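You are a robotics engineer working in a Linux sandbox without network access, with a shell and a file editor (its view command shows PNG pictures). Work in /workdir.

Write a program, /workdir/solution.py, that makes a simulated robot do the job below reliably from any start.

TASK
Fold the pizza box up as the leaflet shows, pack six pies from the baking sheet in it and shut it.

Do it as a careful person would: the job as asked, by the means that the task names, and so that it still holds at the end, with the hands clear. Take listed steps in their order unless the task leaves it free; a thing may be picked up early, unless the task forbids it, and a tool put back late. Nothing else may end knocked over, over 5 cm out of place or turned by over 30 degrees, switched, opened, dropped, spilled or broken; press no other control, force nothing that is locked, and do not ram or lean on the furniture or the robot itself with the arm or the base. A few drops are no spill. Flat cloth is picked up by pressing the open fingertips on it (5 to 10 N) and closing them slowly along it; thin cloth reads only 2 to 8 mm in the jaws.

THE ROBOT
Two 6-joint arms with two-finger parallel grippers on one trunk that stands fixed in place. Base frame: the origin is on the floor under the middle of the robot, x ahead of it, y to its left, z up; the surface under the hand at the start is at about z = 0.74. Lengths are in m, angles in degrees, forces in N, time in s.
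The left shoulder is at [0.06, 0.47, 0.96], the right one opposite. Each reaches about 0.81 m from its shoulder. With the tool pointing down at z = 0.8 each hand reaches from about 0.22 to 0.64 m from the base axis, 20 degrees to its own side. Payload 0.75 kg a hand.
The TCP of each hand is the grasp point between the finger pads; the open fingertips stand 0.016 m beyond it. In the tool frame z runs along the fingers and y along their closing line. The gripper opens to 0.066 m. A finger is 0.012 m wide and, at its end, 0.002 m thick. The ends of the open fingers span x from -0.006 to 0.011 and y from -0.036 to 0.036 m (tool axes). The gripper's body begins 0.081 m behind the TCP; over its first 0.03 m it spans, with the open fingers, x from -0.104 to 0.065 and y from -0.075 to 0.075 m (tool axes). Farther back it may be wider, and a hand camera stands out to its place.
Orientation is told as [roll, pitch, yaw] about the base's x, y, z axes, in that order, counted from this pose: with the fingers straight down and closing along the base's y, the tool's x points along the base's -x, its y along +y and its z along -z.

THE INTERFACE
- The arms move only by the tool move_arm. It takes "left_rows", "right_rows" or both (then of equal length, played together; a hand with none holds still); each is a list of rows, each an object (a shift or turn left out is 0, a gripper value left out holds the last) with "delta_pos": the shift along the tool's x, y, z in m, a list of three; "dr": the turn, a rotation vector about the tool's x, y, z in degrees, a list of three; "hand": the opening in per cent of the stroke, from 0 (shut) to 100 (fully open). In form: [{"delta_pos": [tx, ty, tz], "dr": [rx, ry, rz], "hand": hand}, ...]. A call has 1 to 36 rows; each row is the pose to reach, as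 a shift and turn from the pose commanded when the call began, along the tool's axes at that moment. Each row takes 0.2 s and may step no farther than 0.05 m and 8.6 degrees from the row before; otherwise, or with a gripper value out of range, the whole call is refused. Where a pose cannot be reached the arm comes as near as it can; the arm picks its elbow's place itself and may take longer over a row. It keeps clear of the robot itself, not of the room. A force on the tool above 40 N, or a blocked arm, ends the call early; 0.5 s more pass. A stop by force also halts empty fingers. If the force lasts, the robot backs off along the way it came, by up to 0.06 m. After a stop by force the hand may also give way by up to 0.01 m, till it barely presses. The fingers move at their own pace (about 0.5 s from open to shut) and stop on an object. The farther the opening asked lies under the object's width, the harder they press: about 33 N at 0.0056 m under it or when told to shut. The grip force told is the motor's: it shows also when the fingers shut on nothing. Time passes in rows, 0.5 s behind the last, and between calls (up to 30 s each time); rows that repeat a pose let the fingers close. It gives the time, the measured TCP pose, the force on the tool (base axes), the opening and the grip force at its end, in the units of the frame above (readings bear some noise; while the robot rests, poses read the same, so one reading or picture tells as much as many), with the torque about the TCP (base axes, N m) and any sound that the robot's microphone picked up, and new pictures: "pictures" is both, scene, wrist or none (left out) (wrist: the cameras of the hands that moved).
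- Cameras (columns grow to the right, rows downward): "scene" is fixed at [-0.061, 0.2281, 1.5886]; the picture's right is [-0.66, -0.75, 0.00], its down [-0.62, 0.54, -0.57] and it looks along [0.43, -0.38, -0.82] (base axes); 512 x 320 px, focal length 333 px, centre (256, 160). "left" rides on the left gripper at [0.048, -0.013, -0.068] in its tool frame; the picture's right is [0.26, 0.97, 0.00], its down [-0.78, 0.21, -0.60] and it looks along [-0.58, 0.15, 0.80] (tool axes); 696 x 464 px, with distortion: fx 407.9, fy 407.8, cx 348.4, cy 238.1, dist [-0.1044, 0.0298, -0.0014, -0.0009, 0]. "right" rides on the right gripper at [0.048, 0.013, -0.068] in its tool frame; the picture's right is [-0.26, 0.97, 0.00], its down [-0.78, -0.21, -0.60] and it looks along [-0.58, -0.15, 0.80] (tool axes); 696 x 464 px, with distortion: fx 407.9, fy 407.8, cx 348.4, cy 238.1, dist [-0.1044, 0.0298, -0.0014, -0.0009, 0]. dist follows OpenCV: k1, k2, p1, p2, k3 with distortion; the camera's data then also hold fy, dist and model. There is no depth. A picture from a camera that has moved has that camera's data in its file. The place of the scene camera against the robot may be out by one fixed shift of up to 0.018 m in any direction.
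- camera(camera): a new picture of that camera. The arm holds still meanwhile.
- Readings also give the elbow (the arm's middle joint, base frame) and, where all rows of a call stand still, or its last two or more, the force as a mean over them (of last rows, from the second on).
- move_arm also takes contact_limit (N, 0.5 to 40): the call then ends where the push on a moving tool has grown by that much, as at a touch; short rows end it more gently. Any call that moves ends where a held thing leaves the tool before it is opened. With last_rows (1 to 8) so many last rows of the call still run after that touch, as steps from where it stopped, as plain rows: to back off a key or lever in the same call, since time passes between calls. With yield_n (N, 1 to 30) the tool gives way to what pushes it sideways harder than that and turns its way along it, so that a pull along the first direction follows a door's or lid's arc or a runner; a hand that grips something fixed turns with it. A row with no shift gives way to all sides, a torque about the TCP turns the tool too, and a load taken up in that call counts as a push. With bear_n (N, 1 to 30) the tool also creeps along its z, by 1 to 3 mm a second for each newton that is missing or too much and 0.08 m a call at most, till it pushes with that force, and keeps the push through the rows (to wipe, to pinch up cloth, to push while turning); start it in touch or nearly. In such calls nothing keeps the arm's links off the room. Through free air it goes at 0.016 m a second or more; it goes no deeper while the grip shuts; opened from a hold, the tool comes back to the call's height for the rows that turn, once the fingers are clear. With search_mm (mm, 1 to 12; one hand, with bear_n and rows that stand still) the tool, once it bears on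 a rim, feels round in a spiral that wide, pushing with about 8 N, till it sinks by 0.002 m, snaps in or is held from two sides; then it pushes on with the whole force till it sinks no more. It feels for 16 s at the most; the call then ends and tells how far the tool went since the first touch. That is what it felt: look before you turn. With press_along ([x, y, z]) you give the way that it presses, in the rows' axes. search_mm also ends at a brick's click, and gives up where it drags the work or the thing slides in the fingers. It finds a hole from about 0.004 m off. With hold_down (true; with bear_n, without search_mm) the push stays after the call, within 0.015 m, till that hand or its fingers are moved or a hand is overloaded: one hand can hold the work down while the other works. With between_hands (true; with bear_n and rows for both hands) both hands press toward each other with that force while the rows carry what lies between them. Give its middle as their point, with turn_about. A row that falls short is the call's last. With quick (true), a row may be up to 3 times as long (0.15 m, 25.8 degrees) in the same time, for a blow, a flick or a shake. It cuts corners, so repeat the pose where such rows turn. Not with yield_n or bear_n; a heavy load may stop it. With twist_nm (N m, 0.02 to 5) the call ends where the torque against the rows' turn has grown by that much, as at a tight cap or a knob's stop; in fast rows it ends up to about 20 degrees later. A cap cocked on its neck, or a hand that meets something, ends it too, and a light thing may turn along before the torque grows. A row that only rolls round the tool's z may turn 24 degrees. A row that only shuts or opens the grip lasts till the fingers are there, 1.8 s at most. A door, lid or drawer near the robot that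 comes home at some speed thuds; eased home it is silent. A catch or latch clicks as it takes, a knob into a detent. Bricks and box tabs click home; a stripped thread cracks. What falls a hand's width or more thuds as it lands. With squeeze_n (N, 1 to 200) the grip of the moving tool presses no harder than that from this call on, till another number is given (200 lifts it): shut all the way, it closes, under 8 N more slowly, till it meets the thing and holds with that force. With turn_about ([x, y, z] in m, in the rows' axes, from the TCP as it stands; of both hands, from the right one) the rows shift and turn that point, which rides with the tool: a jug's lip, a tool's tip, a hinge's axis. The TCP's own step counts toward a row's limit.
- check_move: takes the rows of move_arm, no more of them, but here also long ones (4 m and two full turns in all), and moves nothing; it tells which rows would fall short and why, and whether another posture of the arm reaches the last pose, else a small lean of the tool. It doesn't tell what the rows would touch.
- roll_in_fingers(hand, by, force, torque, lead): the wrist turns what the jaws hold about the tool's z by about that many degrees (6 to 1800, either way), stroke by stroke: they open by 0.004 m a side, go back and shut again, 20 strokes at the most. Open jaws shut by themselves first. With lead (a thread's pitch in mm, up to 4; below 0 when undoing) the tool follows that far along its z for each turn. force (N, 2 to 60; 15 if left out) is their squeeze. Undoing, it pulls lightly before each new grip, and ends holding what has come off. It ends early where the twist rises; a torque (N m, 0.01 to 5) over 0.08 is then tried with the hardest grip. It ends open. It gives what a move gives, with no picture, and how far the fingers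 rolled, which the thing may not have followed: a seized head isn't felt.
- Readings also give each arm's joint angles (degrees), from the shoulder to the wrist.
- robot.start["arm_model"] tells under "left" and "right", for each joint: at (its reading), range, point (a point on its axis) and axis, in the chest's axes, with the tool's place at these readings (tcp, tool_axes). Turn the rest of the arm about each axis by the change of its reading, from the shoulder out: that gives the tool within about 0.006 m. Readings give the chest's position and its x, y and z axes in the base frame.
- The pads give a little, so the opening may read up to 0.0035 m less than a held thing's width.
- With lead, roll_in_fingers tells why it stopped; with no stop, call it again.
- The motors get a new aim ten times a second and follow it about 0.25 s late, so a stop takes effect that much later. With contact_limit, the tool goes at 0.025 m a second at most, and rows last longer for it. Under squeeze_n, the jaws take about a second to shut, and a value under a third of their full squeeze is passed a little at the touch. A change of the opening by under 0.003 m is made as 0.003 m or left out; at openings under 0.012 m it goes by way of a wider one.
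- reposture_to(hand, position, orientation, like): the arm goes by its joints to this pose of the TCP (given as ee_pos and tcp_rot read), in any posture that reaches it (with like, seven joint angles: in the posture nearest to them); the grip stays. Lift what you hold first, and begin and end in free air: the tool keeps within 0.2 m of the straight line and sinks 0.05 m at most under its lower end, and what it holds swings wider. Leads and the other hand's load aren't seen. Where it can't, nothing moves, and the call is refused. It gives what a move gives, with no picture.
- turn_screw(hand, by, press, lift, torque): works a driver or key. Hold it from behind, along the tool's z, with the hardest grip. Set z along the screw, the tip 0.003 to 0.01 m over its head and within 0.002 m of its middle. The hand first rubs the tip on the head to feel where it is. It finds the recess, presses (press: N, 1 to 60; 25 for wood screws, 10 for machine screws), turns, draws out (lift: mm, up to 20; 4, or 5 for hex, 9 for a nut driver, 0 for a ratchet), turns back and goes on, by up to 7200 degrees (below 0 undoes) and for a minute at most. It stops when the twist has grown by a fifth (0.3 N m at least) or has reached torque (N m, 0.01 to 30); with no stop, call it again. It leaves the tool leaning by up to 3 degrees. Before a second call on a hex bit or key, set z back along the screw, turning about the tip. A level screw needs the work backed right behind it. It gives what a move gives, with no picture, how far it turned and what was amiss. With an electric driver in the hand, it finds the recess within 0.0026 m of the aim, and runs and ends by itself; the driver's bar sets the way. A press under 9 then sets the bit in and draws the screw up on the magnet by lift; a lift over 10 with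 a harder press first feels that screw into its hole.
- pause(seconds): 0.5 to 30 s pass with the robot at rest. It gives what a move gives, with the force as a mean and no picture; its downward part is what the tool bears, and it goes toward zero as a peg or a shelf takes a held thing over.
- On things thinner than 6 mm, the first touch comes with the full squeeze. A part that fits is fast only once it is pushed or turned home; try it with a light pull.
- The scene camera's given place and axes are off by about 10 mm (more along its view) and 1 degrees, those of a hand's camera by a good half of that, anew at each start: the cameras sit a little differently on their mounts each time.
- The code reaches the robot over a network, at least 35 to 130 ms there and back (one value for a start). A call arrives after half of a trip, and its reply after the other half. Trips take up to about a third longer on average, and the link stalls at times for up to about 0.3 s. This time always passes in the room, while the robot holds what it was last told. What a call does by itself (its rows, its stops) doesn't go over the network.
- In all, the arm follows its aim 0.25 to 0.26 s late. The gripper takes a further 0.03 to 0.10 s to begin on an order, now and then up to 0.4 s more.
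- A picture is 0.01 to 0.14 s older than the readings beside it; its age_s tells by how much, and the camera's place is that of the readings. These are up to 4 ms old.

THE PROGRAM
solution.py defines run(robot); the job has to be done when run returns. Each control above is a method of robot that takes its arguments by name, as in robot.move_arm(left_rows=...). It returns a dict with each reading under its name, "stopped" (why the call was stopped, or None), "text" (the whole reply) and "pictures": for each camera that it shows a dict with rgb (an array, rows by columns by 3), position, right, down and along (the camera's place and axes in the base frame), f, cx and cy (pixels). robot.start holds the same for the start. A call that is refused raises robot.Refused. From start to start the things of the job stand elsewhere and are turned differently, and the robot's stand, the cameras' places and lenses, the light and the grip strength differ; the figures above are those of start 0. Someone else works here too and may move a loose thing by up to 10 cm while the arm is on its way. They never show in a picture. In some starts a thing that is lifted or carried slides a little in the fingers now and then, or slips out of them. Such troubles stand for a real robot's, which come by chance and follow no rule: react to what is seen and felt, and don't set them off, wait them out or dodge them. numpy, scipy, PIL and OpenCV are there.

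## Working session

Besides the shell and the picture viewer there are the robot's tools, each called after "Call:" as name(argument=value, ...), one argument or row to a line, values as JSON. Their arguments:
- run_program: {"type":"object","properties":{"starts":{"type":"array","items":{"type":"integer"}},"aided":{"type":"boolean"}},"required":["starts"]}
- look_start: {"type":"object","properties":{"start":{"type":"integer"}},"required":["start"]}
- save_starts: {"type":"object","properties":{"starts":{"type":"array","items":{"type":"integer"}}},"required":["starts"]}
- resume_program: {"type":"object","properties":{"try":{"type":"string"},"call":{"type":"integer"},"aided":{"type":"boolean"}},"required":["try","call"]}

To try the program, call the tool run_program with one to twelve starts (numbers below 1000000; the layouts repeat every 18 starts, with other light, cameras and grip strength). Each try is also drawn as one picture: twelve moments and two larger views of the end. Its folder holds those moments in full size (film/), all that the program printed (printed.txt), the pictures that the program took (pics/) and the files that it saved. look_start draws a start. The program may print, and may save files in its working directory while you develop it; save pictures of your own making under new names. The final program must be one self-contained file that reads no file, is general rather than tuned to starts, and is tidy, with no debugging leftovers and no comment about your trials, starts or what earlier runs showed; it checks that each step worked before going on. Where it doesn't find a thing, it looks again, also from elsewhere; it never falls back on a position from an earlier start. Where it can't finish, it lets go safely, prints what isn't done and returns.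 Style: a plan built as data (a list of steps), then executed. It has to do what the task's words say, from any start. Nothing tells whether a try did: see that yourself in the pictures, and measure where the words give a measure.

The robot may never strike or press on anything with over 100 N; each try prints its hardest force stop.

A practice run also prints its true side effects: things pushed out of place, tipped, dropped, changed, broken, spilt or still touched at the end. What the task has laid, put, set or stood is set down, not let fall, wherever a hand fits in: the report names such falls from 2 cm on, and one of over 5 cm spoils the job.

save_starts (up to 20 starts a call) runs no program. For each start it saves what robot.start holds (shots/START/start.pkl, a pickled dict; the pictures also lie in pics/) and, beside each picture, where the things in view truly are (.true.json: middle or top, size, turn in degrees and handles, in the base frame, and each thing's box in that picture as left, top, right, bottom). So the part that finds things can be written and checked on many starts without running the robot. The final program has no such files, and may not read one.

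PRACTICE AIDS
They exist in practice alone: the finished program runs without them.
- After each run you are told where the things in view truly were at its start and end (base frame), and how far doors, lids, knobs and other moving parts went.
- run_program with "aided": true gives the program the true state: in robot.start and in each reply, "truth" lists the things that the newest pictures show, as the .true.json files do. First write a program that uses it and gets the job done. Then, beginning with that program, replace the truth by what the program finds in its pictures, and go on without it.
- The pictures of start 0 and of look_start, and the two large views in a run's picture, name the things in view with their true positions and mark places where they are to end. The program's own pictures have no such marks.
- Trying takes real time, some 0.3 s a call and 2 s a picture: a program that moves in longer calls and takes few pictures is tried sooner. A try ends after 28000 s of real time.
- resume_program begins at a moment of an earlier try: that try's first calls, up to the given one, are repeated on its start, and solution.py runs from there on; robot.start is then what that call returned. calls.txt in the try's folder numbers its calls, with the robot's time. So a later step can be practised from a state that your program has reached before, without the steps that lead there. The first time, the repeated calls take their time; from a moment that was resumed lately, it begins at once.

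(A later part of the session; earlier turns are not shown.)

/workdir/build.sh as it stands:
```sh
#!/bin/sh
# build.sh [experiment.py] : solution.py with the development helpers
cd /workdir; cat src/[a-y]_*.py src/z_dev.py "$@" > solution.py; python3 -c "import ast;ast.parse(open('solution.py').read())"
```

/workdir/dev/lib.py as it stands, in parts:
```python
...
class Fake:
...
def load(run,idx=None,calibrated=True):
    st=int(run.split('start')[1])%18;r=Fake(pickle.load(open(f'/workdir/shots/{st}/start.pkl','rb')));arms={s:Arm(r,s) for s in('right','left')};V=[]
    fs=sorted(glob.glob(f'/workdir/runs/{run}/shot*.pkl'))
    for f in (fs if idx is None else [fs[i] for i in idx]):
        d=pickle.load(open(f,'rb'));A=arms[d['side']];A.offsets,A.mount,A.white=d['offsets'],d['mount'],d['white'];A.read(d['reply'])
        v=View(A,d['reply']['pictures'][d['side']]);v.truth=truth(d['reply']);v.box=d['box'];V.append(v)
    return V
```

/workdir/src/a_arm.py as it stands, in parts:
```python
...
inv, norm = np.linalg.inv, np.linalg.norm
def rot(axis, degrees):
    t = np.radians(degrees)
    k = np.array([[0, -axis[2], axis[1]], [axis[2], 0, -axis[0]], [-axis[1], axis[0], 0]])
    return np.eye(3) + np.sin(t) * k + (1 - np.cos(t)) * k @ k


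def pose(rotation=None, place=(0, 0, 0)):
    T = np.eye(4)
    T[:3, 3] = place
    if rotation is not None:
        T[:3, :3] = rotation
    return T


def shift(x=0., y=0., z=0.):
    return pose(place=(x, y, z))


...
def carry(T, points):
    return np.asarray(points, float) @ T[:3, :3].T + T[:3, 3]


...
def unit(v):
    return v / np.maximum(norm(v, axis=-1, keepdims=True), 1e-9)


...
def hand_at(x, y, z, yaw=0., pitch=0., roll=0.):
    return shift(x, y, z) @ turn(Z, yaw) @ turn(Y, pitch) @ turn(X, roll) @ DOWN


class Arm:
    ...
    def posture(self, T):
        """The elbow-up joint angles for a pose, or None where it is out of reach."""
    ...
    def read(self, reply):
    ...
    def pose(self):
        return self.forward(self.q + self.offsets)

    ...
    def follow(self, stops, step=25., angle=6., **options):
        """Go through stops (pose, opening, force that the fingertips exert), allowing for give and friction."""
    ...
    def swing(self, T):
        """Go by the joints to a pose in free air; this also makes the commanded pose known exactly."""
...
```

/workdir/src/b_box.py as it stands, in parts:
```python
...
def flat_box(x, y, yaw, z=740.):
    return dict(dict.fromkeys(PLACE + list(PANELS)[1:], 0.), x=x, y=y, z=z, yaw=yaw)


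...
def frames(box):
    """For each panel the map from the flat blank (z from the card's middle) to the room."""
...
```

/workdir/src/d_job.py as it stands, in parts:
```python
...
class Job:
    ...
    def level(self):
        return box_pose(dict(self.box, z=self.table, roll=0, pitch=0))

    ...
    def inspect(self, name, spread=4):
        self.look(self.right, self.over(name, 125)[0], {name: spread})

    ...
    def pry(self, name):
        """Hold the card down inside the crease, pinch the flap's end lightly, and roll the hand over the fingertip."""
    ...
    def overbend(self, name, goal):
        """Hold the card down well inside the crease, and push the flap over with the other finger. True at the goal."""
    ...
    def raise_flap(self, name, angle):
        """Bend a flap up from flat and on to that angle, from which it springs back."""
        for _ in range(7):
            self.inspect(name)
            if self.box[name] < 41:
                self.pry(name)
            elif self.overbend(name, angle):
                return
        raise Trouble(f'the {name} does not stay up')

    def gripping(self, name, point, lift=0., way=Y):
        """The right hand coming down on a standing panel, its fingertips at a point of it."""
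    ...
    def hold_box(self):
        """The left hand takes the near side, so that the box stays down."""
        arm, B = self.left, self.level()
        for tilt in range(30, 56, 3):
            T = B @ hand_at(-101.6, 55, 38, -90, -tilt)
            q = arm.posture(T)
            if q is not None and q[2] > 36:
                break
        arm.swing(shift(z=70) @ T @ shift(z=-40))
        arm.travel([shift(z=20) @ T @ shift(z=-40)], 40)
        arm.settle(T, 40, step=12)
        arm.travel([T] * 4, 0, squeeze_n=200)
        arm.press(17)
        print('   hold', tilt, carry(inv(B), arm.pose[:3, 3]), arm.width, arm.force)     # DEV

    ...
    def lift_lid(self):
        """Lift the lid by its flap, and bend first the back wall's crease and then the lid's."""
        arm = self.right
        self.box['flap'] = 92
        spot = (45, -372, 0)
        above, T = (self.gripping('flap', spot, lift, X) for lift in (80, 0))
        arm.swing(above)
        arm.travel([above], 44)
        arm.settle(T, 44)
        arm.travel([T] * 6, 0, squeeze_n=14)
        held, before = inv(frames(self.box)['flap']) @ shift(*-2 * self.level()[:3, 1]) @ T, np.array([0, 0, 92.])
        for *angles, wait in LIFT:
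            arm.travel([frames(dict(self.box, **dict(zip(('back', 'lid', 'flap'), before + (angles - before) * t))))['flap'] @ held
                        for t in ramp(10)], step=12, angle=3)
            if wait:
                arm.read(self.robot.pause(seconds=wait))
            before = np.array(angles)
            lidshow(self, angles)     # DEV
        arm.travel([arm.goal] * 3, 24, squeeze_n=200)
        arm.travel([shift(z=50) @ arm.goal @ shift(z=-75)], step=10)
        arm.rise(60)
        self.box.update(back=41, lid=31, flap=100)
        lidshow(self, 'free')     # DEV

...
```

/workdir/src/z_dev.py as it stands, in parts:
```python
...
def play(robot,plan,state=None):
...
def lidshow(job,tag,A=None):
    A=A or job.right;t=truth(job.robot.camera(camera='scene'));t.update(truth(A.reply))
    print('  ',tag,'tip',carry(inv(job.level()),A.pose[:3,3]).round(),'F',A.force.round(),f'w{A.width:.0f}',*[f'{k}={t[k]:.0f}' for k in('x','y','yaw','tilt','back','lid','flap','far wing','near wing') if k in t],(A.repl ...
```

View /workdir/runs/062_start0/film.png

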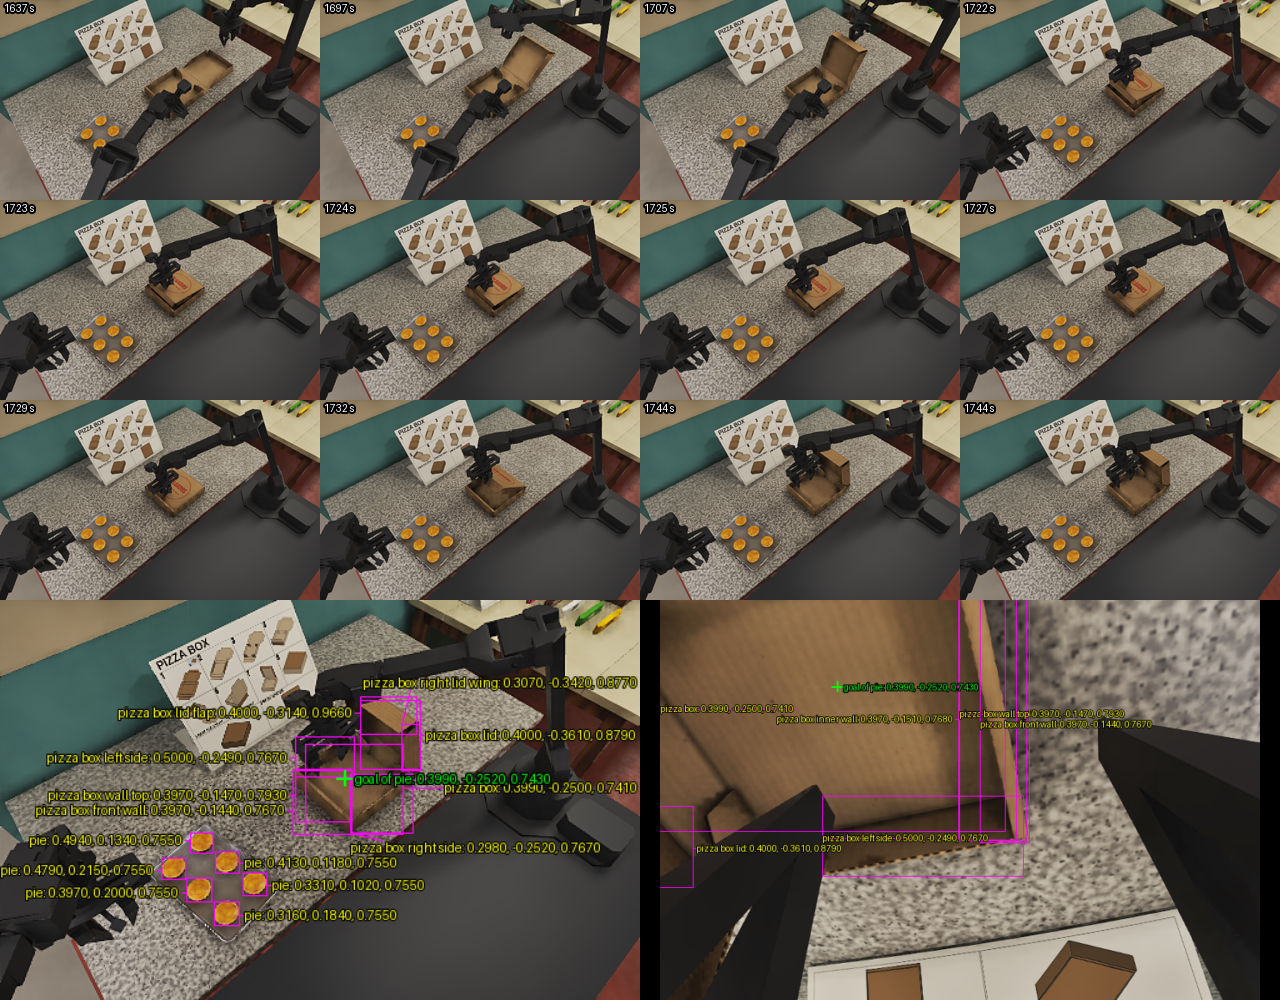

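```bash
cd /workdir; ls runs/002* runs/003_start0/pics | head -60; python3 - <<'E'
import pickle
f=open('runs/062_start0/log.pkl','rb')
L=[]
while 1:
    try: L.append(pickle.load(f))
    except EOFError: break
for d in L[-3:]:
    for t in d['reply'].get('truth',[]):
        if 'pie' not in t['name']: print(d['n'],t)
E
```

```text
runs/002_start0:
calls.txt
film
film.png
log.pkl
pics
printed.txt
solution.py

runs/003_start0/pics:
000_left.json
000_left.png
000_right.json
000_right.png
000_scene.json
000_scene.png
001_right.json
001_right.png
002_right.json
002_right.png
003_right.json
003_right.png
004_right.json
004_right.png
006_right.json
006_right.png
007_right.json
007_right.png
008_right.json
008_right.png
009_right.json
009_right.png
011_right.json
011_right.png
012_right.json
012_right.png
013_right.json
013_right.png
015_right.json
015_right.png
016_right.json
016_right.png
017_right.json
017_right.png
019_right.json
019_right.png
020_right.json
020_right.png
021_right.json
021_right.png
022_right.json
022_right.png
024_right.json
024_right.png
025_right.json
025_right.png
026_right.json
026_right.png
028_right.json
028_right.png
814 {'name': 'pizza box', 'centre': [0.4, -0.241, 0.741], 'size': [0.203, 0.213, 0.003], 'yaw': -179.0, 'tilt': 0, 'foot_top_z': [0.74, 0.743]}
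814 {'name': 'pizza box inside', 'top': [0.4, -0.242, 0.743], 'size': [0.176, 0.176], 'yaw': -179.0}
814 {'name': 'pizza box lid flap', 'centre': [0.399, -0.183, 0.895], 'handles': [[0.399, -0.177, 0.883]], 'moves': 'turns', 'axis': [-1.0, -0.01, 0.0], 'pivot': [0.399, -0.192, 0.914], 'now': 102.3, 'shut_open': [90.0, 0.0]}
814 {'name': 'pizza box wall top', 'centre': [0.398, -0.137, 0.793], 'moves': 'turns', 'axis': [1.0, 0.01, 0.0], 'pivot': [0.398, -0.134, 0.793], 'now': 81.9, 'shut_open': [90.0, 0.0]}
814 {'name': 'pizza box lid', 'centre': [0.4, -0.273, 0.853], 'moves': 'turns', 'axis': [-1.0, -0.01, 0.0], 'pivot': [0.401, -0.354, 0.792], 'now': 60.7, 'shut_open': [90.0, 0.0]}
814 {'name': 'pizza box inner wall', 'centre': [0.398, -0.141, 0.768], 'handles': [[0.398, -0.141, 0.751]], 'moves': 'turns', 'axis': [1.0, 0.01, 0.0], 'pivot': [0.398, -0.14, 0.794], 'now': 97.2, 'shut_open': [90.0, 0.0]}
814 {'name': 'pizza box front wall', 'centre': [0.398, -0.134, 0.767], 'moves': 'turns', 'axis': [1.0, 0.01, 0.0], 'pivot': [0.398, -0.134, 0.741], 'now': 89.5, 'shut_open': [90.0, 0.0]}
814 {'name': 'pizza box right lid wing', 'centre': [0.307, -0.259, 0.84], 'handles': [[0.31, -0.241, 0.835]], 'moves': 'turns', 'axis': [0.01, -0.8, -0.6], 'pivot': [0.303, -0.274, 0.853], 'now': 102.1, 'shut_open': [90.0, 0.0]}
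814 {'name': 'pizza box left lid wing', 'centre': [0.494, -0.257, 0.839], 'handles': [[0.491, -0.239, 0.835]], 'moves': 'turns', 'axis': [-0.01, 0.8, 0.6], 'pivot': [0.497, -0.272, 0.853], 'now': 98.8, 'shut_open': [90.0, 0.0]}
814 {'name': 'pizza box right side', 'centre': [0.298, -0.242, 0.767], 'moves': 'turns', 'axis': [-0.01, 1.0, 0.0], 'pivot': [0.298, -0.242, 0.741], 'now': 90.5, 'shut_open': [90.0, 0.0]}
815 {'name': 'pizza box', 'centre': [0.399, -0.25, 0.741], 'size': [0.203, 0.213, 0.003], 'yaw': -179.0, 'tilt': 0, 'foot_top_z': [0.74, 0.743]}
815 {'name': 'pizza box inside', 'top': [0.399, -0.252, 0.743], 'size': [0.176, 0.176], 'yaw': -179.0}
815 {'name': 'pizza box wall top', 'centre': [0.397, -0.147, 0.793], 'moves': 'turns', 'axis': [1.0, 0.01, 0.0], 'pivot': [0.397, -0.143, 0.793], 'now': 81.9, 'shut_open': [90.0, 0.0]}
815 {'name': 'pizza box inner wall', 'centre': [0.397, -0.151, 0.768], 'handles': [[0.397, -0.151, 0.751]], 'moves': 'turns', 'axis': [1.0, 0.01, 0.0], 'pivot': [0.397, -0.15, 0.794], 'now': 97.2, 'shut_open': [90.0, 0.0]}
815 {'name': 'pizza box front wall', 'centre': [0.397, -0.144, 0.767], 'moves': 'turns', 'axis': [1.0, 0.01, 0.0], 'pivot': [0.397, -0.144, 0.741], 'now': 89.5, 'shut_open': [90.0, 0.0]}
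815 {'name': 'pizza box lid flap', 'centre': [0.4, -0.314, 0.966], 'handles': [[0.4, -0.302, 0.959]], 'moves': 'turns', 'axis': [-1.0, -0.01, 0.0], 'pivot': [0.4, -0.333, 0.976], 'now': 103.2, 'shut_open': [90.0, 0.0]}
815 {'name': 'pizza box right side', 'centre': [0.298, -0.252, 0.767], 'moves': 'turns', 'axis': [-0.01, 1.0, 0.0], 'pivot': [0.297, -0.252, 0.741], 'now': 90.5, 'shut_open': [90.0, 0.0]}
815 {'name': 'pizza box left side', 'centre': [0.5, -0.249, 0.767], 'moves': 'turns', 'axis': [0.01, -1.0, 0.0], 'pivot': [0.5, -0.249, 0.741], 'now': 91.5, 'shut_open': [90.0, 0.0]}
815 {'name': 'pizza box right lid wing', 'centre': [0.307, -0.342, 0.877], 'handles': [[0.31, -0.325, 0.884]], 'moves': 'turns', 'axis': [0.0, -0.28, -0.96], 'pivot': [0.303, -0.362, 0.879], 'now': 102.1, 'shut_open': [90.0, 0.0]}
815 {'name': 'pizza box lid', 'centre': [0.4, -0.361, 0.879], 'moves': 'turns', 'axis': [-1.0, -0.01, 0.0], 'pivot': [0.401, -0.389, 0.781], 'now': 55.1, 'shut_open': [90.0, 0.0]}
816 {'name': 'pizza box', 'centre': [0.399, -0.25, 0.741], 'size': [0.203, 0.213, 0.003], 'yaw': -179.0, 'tilt': 0, 'foot_top_z': [0.74, 0.743]}
816 {'name': 'pizza box inside', 'top': [0.399, -0.252, 0.743], 'size': [0.176, 0.176], 'yaw': -179.0}
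816 {'name': 'pizza box wall top', 'centre': [0.397, -0.147, 0.793], 'moves': 'turns', 'axis': [1.0, 0.01, 0.0], 'pivot': [0.397, -0.143, 0.793], 'now': 81.9, 'shut_open': [90.0, 0.0]}
816 {'name': 'pizza box inner wall', 'centre': [0.397, -0.151, 0.768], 'handles': [[0.397, -0.151, 0.751]], 'moves': 'turns', 'axis': [1.0, 0.01, 0.0], 'pivot': [0.397, -0.15, 0.794], 'now': 97.2, 'shut_open': [90.0, 0.0]}
816 {'name': 'pizza box front wall', 'centre': [0.397, -0.144, 0.767], 'moves': 'turns', 'axis': [1.0, 0.01, 0.0], 'pivot': [0.397, -0.144, 0.741], 'now': 89.5, 'shut_open': [90.0, 0.0]}
816 {'name': 'pizza box lid flap', 'centre': [0.4, -0.314, 0.966], 'handles': [[0.4, -0.302, 0.959]], 'moves': 'turns', 'axis': [-1.0, -0.01, 0.0], 'pivot': [0.4, -0.333, 0.976], 'now': 103.2, 'shut_open': [90.0, 0.0]}
816 {'name': 'pizza box right side', 'centre': [0.298, -0.252, 0.767], 'moves': 'turns', 'axis': [-0.01, 1.0, 0.0], 'pivot': [0.297, -0.252, 0.741], 'now': 90.5, 'shut_open': [90.0, 0.0]}
816 {'name': 'pizza box left side', 'centre': [0.5, -0.249, 0.767], 'moves': 'turns', 'axis': [0.01, -1.0, 0.0], 'pivot': [0.5, -0.249, 0.741], 'now': 91.5, 'shut_open': [90.0, 0.0]}
816 {'name': 'pizza box right lid wing', 'centre': [0.307, -0.342, 0.877], 'handles': [[0.31, -0.325, 0.884]], 'moves': 'turns', 'axis': [0.0, -0.28, -0.96], 'pivot': [0.303, -0.362, 0.879], 'now': 102.1, 'shut_open': [90.0, 0.0]}
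816 {'name': 'pizza box lid', 'centre': [0.4, -0.361, 0.879], 'moves': 'turns', 'axis': [-1.0, -0.01, 0.0], 'pivot': [0.401, -0.389, 0.781], 'now': 55.1, 'shut_open': [90.0, 0.0]}
```

```bash
cd /workdir
for r in 058 059 060 061; do echo $r; grep -E "^==" runs/${r}_start0/printed.txt | tr '\n' ';'; echo; done; grep -v "^   r " runs/058_start0/printed.txt | cut -c1-150 | head -90; cat dev/fake.py
```

```text
058
== raise_flap far wing 168 @ 436;== raise_flap near wing 168 @ 522;== raise_flap flap 170 @ 591;== inspect flap @ 660;== inspect far side @ 662;== move_box 400 -235 0 @ 664;== hold_box @ 664;== inspect flap @ 669;== lift_lid @ 671;== end @ 685;
059
== raise_flap near wing 174 @ 664;== raise_flap flap 174 @ 681;== inspect flap @ 698;== inspect far side @ 700;== move_box 400 -235 0 @ 702;== hold_box @ 702;== inspect flap @ 710;== lift_lid @ 712;== free_box @ 734;== lidshow end @ 738;== end @ 739;
060
== fold_ear far back ear square @ 702;== fold_ear near back ear square @ 722;== move_box 400 -235 0 @ 741;== hold_box @ 748;== inspect flap @ 759;== lift_lid @ 761;== free_box @ 782;== lidshow end @ 786;== end @ 787;
061
== lift_lid @ 761;== push_lid [(25, 15, 180), (40, 28, 176), (55, 35, 176), (70, 45, 178)] True @ 786;== free_box @ 791;== push_lid [(80, 55, 180), (86, 66, 180), (87, 74, 180)] @ 795;== push_lid [(87, 79, 180)] @ 797;== push_lid [(87, 83, 180)] @ 799;== push_lid [(89, 88, 180)] @ 801;== final @ 803;== end @ 814;
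== raise_flap far wing 168 @ 436
 look0 sh0.88 ov0.99 at 412,-271,3 err[-0.1  1.6 -0.4 -0. ] far wing=0/0.1
   close in -11,2.9 out 47,0.7 l-2 F14,-1,24 w58 g8 d0,-2,-1 a0.1 
   roll in 3,4.7 out 32,30.7 l42 F4,3,28 w39 g8 d-3,-1,-1 a44.5 
   free in -3,100.7 out 62,112.6 l10 F2,-0,-5 w66 g0 d-4,0,-2 a21.2 
 look1 sh0.73 ov0.99 at 406,-270,2 err[-1.9  0.8 -1.1  0.7] far wing=21/21.2
   close in -10,2.9 out 42,3.0 l0 F9,-1,22 w52 g7 d2,-1,-1 a21.3 
   roll in 2,4.1 out 25,32.5 l51 F-0,5,31 w37 g10 d-2,1,-2 a72.7 
   # 484 stopped in row 3 (right hand): the force on the tool passed its limit at 43 N (the reading
   free in -2,100.9 out 62,115.0 l12 F0,-0,-4 w66 g0 d-2,3,-3 a41.3 
 look2 sh0.80 ov0.99 at 403,-264,-0 err[-0.7  2.9 -0.3  0.9] far wing=42/41.3
   press in -31,3.0 out 34,5.0 l2 F3,0,20 w65 g0 d1,-3,0 a41.3 
   lean in -29,3.4 out -4,25.6 l41 F-9,5,32 w34 g0 d-0,-3,0 a112.4 
   over in -23,4.0 out -8,16.7 l41 F4,4,21 w19 g0 d-0,-3,-1 a132.1 
   over in -21,4.2 out -14,10.6 l41 F7,2,19 w10 g3 d-0,-3,-1 a155.2 
   back in -19,3.1 out 20,8.9 l9 F3,0,24 w39 g0 d-3,-4,-1 a90.1 
 look3 sh0.85 ov0.99 at 400,-265,-1 err[ 1.1  1.9 -0.8  0.3] far wing=91/90.1
   press in -36,3.1 out 8,4.6 l2 F5,0,19 w44 g0 d-1,-2,-0 a90.1 
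   lean in -36,3.6 out -3,31.8 l41 F-9,4,35 w43 g0 d-2,-2,-0 a110.8 
   over in -36,3.5 out -14,21.8 l40 F2,4,25 w28 g0 d-3,-2,-0 a130.8 
   over in -34,3.9 out -24,13.1 l41 F6,4,23 w14 g0 d-3,-3,-0 a157.9 
   over in -33,4.1 out -25,11.0 l41 F9,3,21 w10 g0 d-3,-3,-0 a163.4 
   over in -33,4.0 out -26,9.7 l41 F5,4,23 w9 g22 d-3,-3,-0 a165.0 
   back in -34,3.2 out 14,9.9 l8 F3,0,26 w48 g0 d-5,-2,-0 a99.1 
== raise_flap near wing 168 @ 522
 look4 sh0.75 ov0.93 at 395,-265,-1 err[ 1.3  0.5 -0.6 -0.2] near wing=-2/0.4
   close in -12,2.8 out 42,1.0 l-2 F-9,0,26 w54 g7 d-1,-1,0 a0.8 
   roll in -0,4.4 out 25,34.5 l50 F-14,-4,25 w40 g12 d-1,-1,0 a52.8 
   free in -4,114.2 out 61,128.3 l12 F0,-1,-4 w66 g0 d-0,0,0 a28.1 
 look5 sh0.87 ov0.91 at 399,-265,-1 err[ 3.9  0.5 -0.6 -0.2] near wing=28/28.1
   close in -15,3.0 out 34,2.6 l-0 F-7,1,19 w49 g6 d-4,-0,0 a28.7 
   roll in -5,4.3 out 16,30.5 l52 F-9,-1,25 w34 g6 d-2,1,0 a82.7 
   free in -4,112.1 out 59,127.4 l14 F-0,-0,-3 w65 g0 d-2,1,1 a47.5 
 look6 sh0.87 ov0.91 at 398,-262,-0 err[ 1.2  1.9 -0.4 -0.2] near wing=49/47.5
   press in -34,3.0 out 31,5.0 l2 F-1,1,19 w64 g0 d-1,-2,0 a47.5 
   lean in -34,4.1 out -6,28.9 l41 F-1,-4,23 w37 g0 d-1,-2,0 a112.3 
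   over in -30,4.0 out -13,20.0 l42 F-11,-1,21 w24 g0 d-1,-2,0 a129.1 
   over in -28,4.1 out -21,10.5 l43 F-12,-2,21 w9 g8 d-1,-2,0 a159.3 
   back in -25,3.1 out 17,9.2 l8 F-8,-1,22 w42 g0 d9,0,0 a91.2 
== raise_flap flap 170 @ 591
 look7 sh0.76 ov0.99 at 407,-261,1 err[-0.6  1.4  0.3  0.6] flap=0/0.3
   close in -14,2.9 out 40,0.9 l-2 F7,-5,21 w54 g7 d1,-1,-1 a0.3 
   roll in -2,4.3 out 26,33.7 l47 F4,-8,30 w40 g13 d1,1,-1 a50.6 
   free in -12,105.1 out 52,119.2 l12 F-0,-1,-4 w66 g0 d-1,5,-1 a26.5 
 look8 sh0.72 ov0.99 at 402,-257,0 err[-4.1 -1.1  0.2  0.4] flap=36/26.5
   close in -12,3.0 out 35,2.9 l-0 F8,-6,22 w47 g4 d4,1,-0 a26.7 
   roll in -3,4.6 out 20,29.7 l48 F3,-6,30 w34 g12 d3,4,-0 a78.1 
   free in -12,102.8 out 52,117.1 l13 F1,0,-5 w65 g0 d3,8,-0 a44.6 
 look9 sh0.78 ov0.99 at 403,-249,0 err[-2.   0.1  0.6  0.2] flap=48/44.6
   press in -32,3.2 out 33,5.3 l2 F2,-2,17 w65 g0 d2,-0,-0 a44.6 
   lean in -32,4.2 out -5,28.5 l41 F5,-3,23 w37 g0 d2,-0,-0 a109.2 
   over in -31,4.3 out -13,20.0 l41 F5,-3,21 w24 g0 d2,-0,-0 a127.1 
   over in -29,4.2 out -21,11.3 l41 F4,-6,21 w11 g0 d1,-0,-0 a156.7 
   over in -29,4.4 out -22,10.8 l41 F4,-6,19 w10 g14 d1,-0,-0 a157.9 
   over in -29,4.4 out -22,10.6 l41 F5,-6,21 w9 g20 d1,-0,-0 a157.9 
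   back in -29,3.5 out 14,9.0 l7 F-3,-5,18 w44 g0 d-0,2,-1 a94.7 
== inspect flap @ 660
 look10 sh0.68 ov0.98 at 403,-241,-0 err[ 0.5  2.3 -0.6  0.8] flap=95/94.7
== inspect far side @ 662
 look11 sh0.69 ov0.91 at 405,-241,0 err[ 2.1  2.2 -0.4  1.2] far side=89/91.4
== move_box 400 -235 0 @ 664
== hold_box @ 664
   hold 36 [-101.2   54.3   38.8] 1.8 [ 4.9 -7.5  4.8]
== inspect flap @ 669
 look12 sh0.74 ov0.99 at 401,-242,0 err[-2.1  1.1 -0.6  1.4] flap=95/94.7
== lift_lid @ 671
   [14, 13, 85] tip [  46. -332.  115.] F [ 1.  0. -6.] w2 x=403 y=-244 yaw=-1 tilt=0 lid=20 flap=83 far wing=99 near wing=91 
   [50, 13, 72] tip [  44. -221.  225.] F [-6. -2. -3.] w2 x=404 y=-246 yaw=0 tilt=3 lid=58 flap=64 far wing=99 near wing=91 
   [90, 6, 58] tip [ 47. -80. 257.] F [-2. -4. -2.] w2 x=410 y=-246 yaw=2 tilt=10 lid=90 flap=46 far wing=99 near wing=91 
   [60, 33, 60] tip [  46. -113.  255.] F [ 7.  6. -1.] w2 x=405 y=-250 yaw=0 tilt=9 lid=86 flap=53 far wing=99 near wing=91 
   [35, 65, 56] tip [  45. -100.  237.] F [-1. -3.  0.] w2 x=402 y=-250 yaw=-1 tilt=6 lid=93 flap=52 far wing=99 near wing=91 
   [42, 36, 75] tip [  45. -174.  240.] F [ 7.  5. -2.] w2 x=401 y=-250 yaw=-1 tilt=6 lid=74 flap=69 far wing=99 near wing=91 
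   free tip [  45. -117.  328.] F [ 2.  0. -3.] w30 x=402 y=-249 yaw=-1 tilt=6 back=-2 flap=71 
== end @ 685
# kinematic stand-in: checks the code paths and the reach, with stored pictures
from lib import *
import sys
exec(open('/workdir/solution.py').read())
import os;os.makedirs('/tmp/fk',exist_ok=True);os.chdir('/tmp/fk')
class Robot:
    class Refused(Exception): pass
    def __init__(s):
        s.start=pickle.load(open('/workdir/shots/0/start.pkl','rb'));s.A={k:Arm(s,k) for k in('left','right')};s.r=dict(s.start,truth=[]);s.low=[]
    def put(s,side,T,w=None):
        A=s.A[side];q=A.inverse(T@TIP,A.q)
        if apart(A.forward(q),T@TIP)[0]>1 or (q<A.range[:,0]).any() or (q>A.range[:,1]).any() or q[2]<15: print('!! reach',side,T[:3,3],q)
        if abs(q-A.q).max()>25 and w!='j': print('!! jump',side,A.q,q)
        A.q=q;s.r=dict(s.r);s.r[side+'_ee_pos']=T[:3,3]/1000;s.r[side+'_tcp_rot']=Rot.from_matrix((T@DOWN)[:3,:3]).as_euler('xyz',degrees=True);s.r[side+'_joint angles']=np.insert(q,2,0)
        if w is not None and w!='j': s.r[side+'_gripper_width']=max(w*.00066,.002)
    def move_arm(s,**a):
        for side in s.A:
            rows=a.get(side+'_rows',[]);assert len(rows)<=36;T=s.A[side].forward(s.A[side].q)@inv(TIP);P=np.eye(4)
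            for r in rows:
                D=twist(np.r_[r['dr'],np.array(r['delta_pos'])*1000]);f,t=apart(P,D);assert f<50 and t<8.6,(f,t);P=D;s.put(side,T@D,r.get('hand'))
        return s.r
    def reposture_to(s,hand,position,orientation,like):
        s.A[hand].q=np.array(like)[JOINTS];s.put(hand,pose(Rot.from_euler('xyz',orientation,degrees=True).as_matrix(),np.array(position)*1000)@DOWN,'j');return s.r
    def pause(s,seconds): return s.r
def survey(s): s.box=flat_box(368,-277,-2);s.table=740
def look(s,arm,T,hinges={}): arm.swing(T)
Job.survey=survey;Job.look=look;show=show if len(sys.argv)>1 else lambda *a:0
if __name__=='__main__': run(Robot())
```

```bash
cd /workdir; cut -c1-170 runs/059_start0/printed.txt | head -50; cut -c1-170 runs/060_start0/printed.txt | head -70
```

```text
== raise_flap near wing 174 @ 664
 look0 sh0.74 ov0.89 at 405,-239,-1 err[ 2.   3.7 -0.5  0.2] near wing=92/91.2
   press in -51,2.8 out 1,4.3 l2 F-2,-0,23 w52 g0 d-2,-4,-0 a91.2 
   lean in -52,4.1 out -14,37.9 l41 F-1,-1,23 w51 g0 d-2,-4,-0 a111.0 
   over in -50,3.8 out -23,27.7 l42 F-6,-1,22 w36 g0 d-2,-4,-0 a129.9 
   over in -46,3.7 out -31,17.8 l42 F-12,-1,21 w21 g0 d-2,-4,-0 a150.8 
   over in -40,3.9 out -35,8.5 l43 F-14,-1,22 w7 g0 d-1,-3,1 a170.1 
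   back in -42,3.1 out 13,10.8 l8 F-6,0,20 w56 g0 d7,-3,1 a102.3 
== raise_flap flap 174 @ 681
 look1 sh0.74 ov1.00 at 412,-240,1 err[-0.6  2.5 -0.6  0.8] flap=95/94.7
   press in -49,2.9 out 1,4.7 l2 F3,-1,20 w50 g0 d1,-2,-1 a94.7 
   lean in -49,4.1 out -12,37.2 l42 F3,-2,26 w50 g0 d1,-2,-1 a110.3 
   over in -48,4.0 out -21,27.8 l41 F7,-2,20 w36 g0 d-0,-2,-1 a128.3 
   over in -47,4.4 out -31,18.3 l41 F2,-3,22 w21 g0 d-1,-2,-1 a151.6 
   over in -45,4.1 out -40,9.1 l41 F3,-4,21 w8 g0 d-1,-2,-1 a170.4 
   back in -45,3.3 out 11,10.4 l7 F-3,-5,18 w56 g0 d-1,-0,-1 a102.6 
== inspect flap @ 698
 look2 sh0.67 ov0.99 at 408,-235,1 err[-2.   2.4 -0.6  0.8] flap=104/102.6
== inspect far side @ 700
 look3 sh0.69 ov0.94 at 407,-237,0 err[-2.7 -0.4 -0.5  0.4] far side=84/91.4
== move_box 400 -235 0 @ 702
== hold_box @ 702
   hold 33 [-104.7   61.    32.6] 1.8 [  5.7 -14.4  14.7]
== inspect flap @ 710
 look4 sh0.64 ov0.99 at 400,-229,1 err[-2.8  2.2 -0.8  1.3] flap=103/102.6
== lift_lid @ 712
   # 719 taken
   [30, 0, 85] tip [  45. -320.  135.] F [ 1. -0. -6.] w2 x=403 y=-231 yaw=0 tilt=0 lid=27 flap=80 far wing=99 near wing=102 
   # 721 taken
   [60, 0, 75] tip [  43. -223.  224.] F [-6. -2. -6.] w2 x=407 y=-228 yaw=2 tilt=5 lid=56 flap=66 far wing=99 near wing=102 
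   # 722 stopped in row 13 (right hand): the held thing left the tool; the commanded pose is now th
   # 724 taken
   [90, 6, 58] tip [  46. -137.  261.] F [-0. -0.  0.] w0 x=403 y=-229 yaw=0 tilt=0 back=-0 lid=16 far wing=99 
   # 726 taken
   [60, 33, 60] tip [  46. -113.  263.] F [ 7.  6. -1.] w0 x=403 y=-229 yaw=0 tilt=0 back=-0 lid=16 far wing=99 
   # 729 taken
   [35, 65, 56] tip [  47. -103.  242.] F [-2. -2. -0.] w0 x=403 y=-229 yaw=0 tilt=0 back=-0 lid=16 far wing=99 
   # 731 taken
   [42, 36, 75] tip [  47. -178.  241.] F [ 6.  5. -1.] w0 x=403 y=-229 yaw=0 tilt=0 back=-0 lid=16 far wing=99 
   # 734 taken
   free tip [  47. -119.  330.] F [ 2.  1. -3.] w30 x=403 y=-229 yaw=0 tilt=0 back=-0 far wing=99 near wing=102 
== free_box @ 734
== lidshow end @ 738
   # 739 taken
   end tip [  47. -119.  330.] F [ 2.  1. -3.] w30 x=403 y=-229 yaw=0 tilt=0 back=-0 lid=17 far wing=99 near wing=102 
== end @ 739
== fold_ear far back ear square @ 702
 look0 sh0.89 ov0.96 at 410,-232,0 err[0.3 4.6 1.7 0.1]
   press in -44,-24.8 out 15,-20.3 l3 F0,-0,25 w66 g0 d-0,-5,-0 a71.7 
   turn in -43,-24.8 out 2,-21.4 l4 F0,-1,21 w47 g0 d1,-5,-0 a89.1 
   turn in -42,-24.6 out -8,-22.0 l4 F-5,-2,21 w36 g0 d1,-5,-0 a110.2 
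   turn in -43,-24.7 out -25,-23.3 l3 F-2,-0,24 w21 g0 d1,-5,-0 a142.3 
   turn in -46,-24.6 out -34,-23.1 l1 F1,2,21 w21 g0 d1,-5,-0 a165.2 
   turn in -43,-24.5 out -23,-22.8 l3 F-2,-1,20 w24 g0 d1,-5,-0 a142.5 
   turn in -43,-24.8 out 0,-21.6 l4 F-1,-2,22 w45 g0 d1,-5,-0 a98.7 
 look1 sh0.89 ov0.96 at 410,-232,-0 err[ 0.1  5.6  2.5 -0. ] far back ear=90/98.8
== fold_ear near back ear square @ 722
 look2 sh0.88 ov0.96 at 410,-232,0 err[-0.3  5.5  2.7  0. ]
   press in -42,-24.5 out 16,-20.1 l4 F-2,-1,20 w65 g0 d0,-5,-0 a65.2 
   turn in -42,-24.4 out 3,-21.4 l4 F-4,-3,21 w46 g0 d-1,-7,-0 a86.2 
   turn in -41,-24.4 out -7,-22.0 l4 F-4,-4,22 w35 g0 d-1,-8,-0 a105.0 
   turn in -42,-24.6 out -24,-23.2 l3 F-3,-3,20 w20 g0 d-1,-8,-0 a134.6 
   turn in -44,-24.6 out -32,-23.2 l2 F1,-0,18 w21 g0 d-1,-8,-0 a160.8 
   turn in -42,-24.7 out -22,-22.9 l4 F-1,-1,17 w24 g0 d-1,-8,-0 a134.4 
   turn in -42,-24.5 out 1,-21.0 l4 F2,-1,19 w45 g0 d-1,-8,-0 a96.5 
 look3 sh0.79 ov0.96 at 410,-237,-0 err[ 1.3  3.  -0.7 -0. ] near back ear=99/96.4
== move_box 400 -235 0 @ 741
 look4 sh0.69 ov0.94 at 399,-234,1 err[ 1.9  1.9 -0.5  0.5] far side=92/91.5
== hold_box @ 748
   hold 33 [-102.3   58.6   33.6] 1.8 [-5.2 12.6 15.1]
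== inspect flap @ 759
 look5 sh0.67 ov0.98 at 394,-232,1 err[-1.6  1.9 -0.7  1. ] flap=103/102.5
== lift_lid @ 761
   [30, 0, 85] tip [  44. -322.  138.] F [ 1.  1. -5.] w2 x=397 y=-234 yaw=0 tilt=1 lid=12 flap=83 far wing=99 near wing=102 
   [60, 0, 75] tip [  44. -228.  228.] F [-4. -4. -1.] w2 x=397 y=-235 yaw=0 tilt=1 lid=12 flap=73 far wing=99 near wing=102 
   [90, 6, 58] tip [ 45. -78. 260.] F [-2. -3.  1.] w2 x=397 y=-235 yaw=0 tilt=1 back=87 lid=10 flap=59 far wing=99 near wing=102 
   [60, 33, 60] tip [  46. -110.  261.] F [8. 6. 1.] w2 x=397 y=-235 yaw=0 tilt=0 back=82 lid=7 flap=65 far wing=99 near wing=102 
   [35, 65, 56] tip [  47. -103.  238.] F [-1. -2.  4.] w2 x=397 y=-236 yaw=0 tilt=0 lid=60 flap=59 far wing=99 near wing=102 
   [42, 36, 75] tip [  44. -175.  240.] F [7. 4. 0.] w2 x=397 y=-236 yaw=0 tilt=0 lid=38 flap=74 far wing=99 near wing=102 
   free tip [  43. -116.  331.] F [ 1.  2. -3.] w30 x=397 y=-236 yaw=0 tilt=0 back=41 lid=31 flap=84 far wing=99 
== free_box @ 782
== lidshow end @ 786
   end tip [  43. -116.  331.] F [ 1.  2. -3.] w30 x=397 y=-236 yaw=0 tilt=0 back=41 lid=31 flap=84 far wing=99 near wing=102 
== end @ 787
```

```bash
cd /workdir
python3 - <<'E'
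import cv2,numpy as np,glob
fs=sorted(glob.glob('runs/062_start0/film/*.png'))
a=cv2.imread(fs[1]);print(a.shape)
b=cv2.imread(fs[2]);c=cv2.imread(fs[4]);d=cv2.imread('runs/060_start0/film/'+sorted(__import__('os').listdir('runs/060_start0/film'))[7])
g=lambda im:(255*(im/255.)**.55).astype(np.uint8)
s=a.shape[1]/512
def crop(im,x0,y0,x1,y1): return cv2.resize(g(im[int(y0*s):int(y1*s),int(x0*s):int(x1*s)]),(600,450),interpolation=cv2.INTER_CUBIC)
cv2.imwrite('pics/a.png',np.vstack([np.hstack([crop(a,180,100,340,220),crop(b,300,0,460,120)]),np.hstack([crop(c,200,40,360,160),crop(c,0,190,160,310)])]))
E
```

```text
(400, 640, 3)
```

View /workdir/pics/a.png

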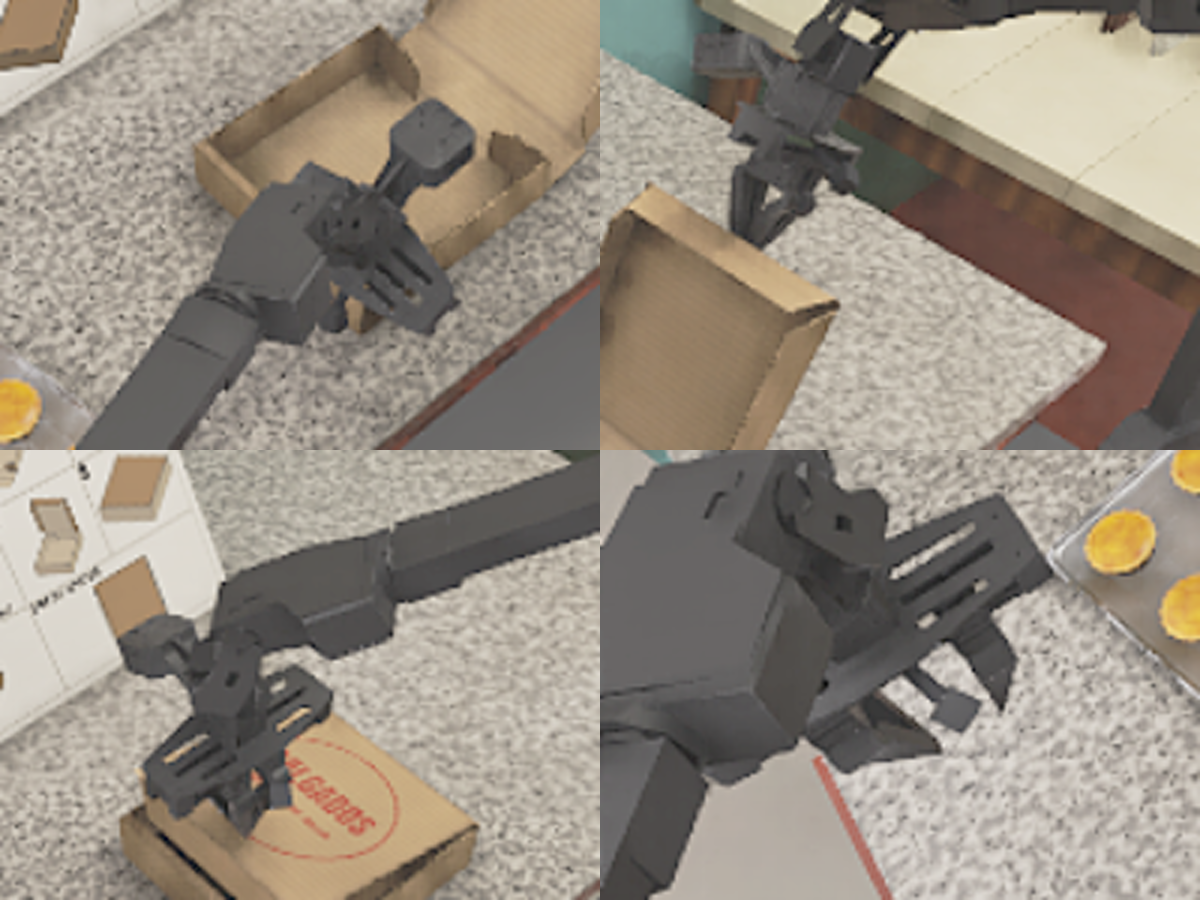

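```bash
cd /workdir; python3 - <<'E'
s=open('src/d_job.py').read()
s=s.replace('''        for _ in range(7):
            self.inspect(name)
            if self.box[name] < 41:
                self.pry(name)
            elif self.overbend(name, angle):
                return
''','''        for _ in range(7):
            self.inspect(name)
            if angle < 100 and self.box[name] > .6 * angle - 4:
                return
            if angle < 100 or self.box[name] < 41:
                self.pry(name)
            elif self.overbend(name, angle):
                return
''')
s=s.replace('''        for tilt in range(30, 56, 3):
            T = B @ hand_at(-101.6, 55, 38, -90, -tilt)''','''        for tilt in range(46, 60, 3):
            T = B @ hand_at(-101.6, 52, 39, -90, -tilt)''')
s=s.replace("self.box.update(back=41, lid=31, flap=100)","self.box.update(back=19, lid=25, flap=100)")
s+='''
    def on_lid(self, back, lid, inset, wing):
        """The hand with one fingertip on the lid and the other on the far wing, bent so far; and the opening."""
        F, lean = frames(dict(self.box, back=back, lid=lid))['lid'], np.clip(125 - back - lid, 0, 50)
        under = np.sin(np.radians(max(105 - back - lid - lean, 0))) * 38
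        inner = carry(F, [97 - inset, -322, -5 - under])
        outer = carry(F, np.array([97, -322, 0]) + rot(-Y, wing) @ [30, 0, -5]) if wing else inner + 64 * F[:3, 0]
        down = self.level()[:3, :3] @ rot(X, lean) @ rot(Y, 22 if wing else 0) @ -Z
        outer = outer - F[:3, 1] * ((outer - inner) @ down) / (F[:3, 1] @ down)
        across = unit(outer - inner)
        return pose(np.c_[np.cross(across, down), across, down], (inner + outer) / 2), norm(outer - inner)

    def swing_lid(self, stops, start=False):
        arm = self.right
        if start:
            T, width = self.on_lid(*stops[0])
            arm.swing(T @ shift(z=-90))
        arm.follow([(*self.on_lid(*stop), None) for stop in stops], step=10, angle=4, squeeze_n=200)
        lidshow(self, stops[-1])     # DEV
'''
open('src/d_job.py','w').write(s)
E
cat > exp/e1.py <<'E'
def run(robot):
    global VERBOSE,QUIET
    VERBOSE=60
    play(robot,[('raise_flap','far wing',90),('raise_flap','near wing',168),('raise_flap','flap',174),('fold_ear','far back ear','square'),('fold_ear','near back ear','square'),
    ('move_box',400,-235,0),('hold_box',),('inspect','flap'),('lift_lid',),(lidshow,'end')],'/workdir/runs/054_start0/state436.pkl')
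E
./build.sh exp/e1.py; cd dev; cat > t4.py <<'E'
from lib import *
r=Fake(pickle.load(open('/workdir/shots/0/start.pkl','rb')));j=Job(r);j.box=flat_box(400,-235,0);j.table=740
for s in [(15,15,30,0),(25,22,30,0),(40,28,30,0),(55,35,30,0),(64,42,30,0),(64,42,30,20),(64,42,30,50),(66,44,32,75),(66,44,35,100),(78,48,35,100),(87,58,35,100),(87,60,35,50),(87,60,35,0),(88,75,35,0),(90,90,35,0)]:
    T,w=j.on_lid(*s);print(s,carry(inv(j.level()),T[:3,3]),round(w),T[:3,1].round(2),j.right.posture(T))
for tilt in (46,49,52): print(j.left.posture(j.level()@hand_at(-101.6,52,39,-90,-tilt)))
E
python3 t4.py
```

```text
(15, 15, 30, 0) [  99.  -308.7   78.7] 64 [1. 0. 0.] [-28.8  45.5  79.7  42.3  86.1  45.8]
(25, 22, 30, 0) [  99.  -272.4  136.4] 64 [1. 0. 0.] [-25.   36.6  84.1  44.1  87.2  51.2]
(40, 28, 30, 0) [  99.  -211.8  184.9] 64 [1. 0. 0.] [-18.2  28.2  88.6  46.9  85.6  58.2]
(55, 35, 30, 0) [  99.  -140.7  207.7] 64 [1. 0. 0.] [-4.2 19.7 89.7 36.1 76.5 75.2]
(64, 42, 30, 0) [ 99.  -88.2 206.8] 64 [1. 0. 0.] [ 9.4 19.1 85.3 19.6 73.4 94.1]
(64, 42, 30, 20) [ 97.  -86.2 194.7] 65 [ 0.9  0.1 -0.4] [  8.8  36.6  61.5  21.3 101.3  99.2]
(64, 42, 30, 50) [ 93.6 -77.6 199.1] 59 [ 0.9  0.4 -0.3] [  9.8  36.3  61.4  21.7 101.4  81.9]
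(66, 44, 32, 75) [ 87.3 -60.1 199.1] 55 [ 0.8  0.6 -0.2] [ 13.3  36.4  60.4  19.1 101.6  71.6]
(66, 44, 35, 100) [ 79.4 -57.6 201.8] 50 [ 0.7  0.7 -0.1] [ 13.8  34.7  62.8  19.2 100.8  59.6]
(78, 48, 35, 100) [ 79.4  -7.6 180.3] 50 [ 0.7  0.7 -0.3] [ 24.1  43.8  49.2   9.2 107.   73.3]
(87, 58, 35, 100) [ 79.4  43.6 143.7] 56 [ 0.6  0.7 -0.2] [ 28.8  52.3  40.3  10.9 106.6  72. ]
(87, 60, 35, 50) [ 91.1  30.8 134.3] 63 [ 0.9  0.1 -0.4] [ 27.1  53.3  40.1  10.3 106.2 109.8]
(87, 60, 35, 0) [ 94.   26.2 146. ] 64 [1. 0. 0.] [ 30.7  33.3  71.4   0.   75.2 120.6]
(88, 75, 35, 0) [ 94.   47.7 105.1] 64 [1. 0. 0.] [ 32.7  38.2  70.8   0.   70.9 122.7]
(90, 90, 35, 0) [94.  58.1 57.2] 64 [1. 0. 0.] [ 33.7  43.2  71.4   0.   65.4 123.6]
[ 64.5  58.3  58.5  43.4  26.8 -58.5]
[ 64.2  57.7  61.5  53.7  24.1 -68.9]
[ 63.8  57.4  64.1  65.8  22.4 -81. ]
```

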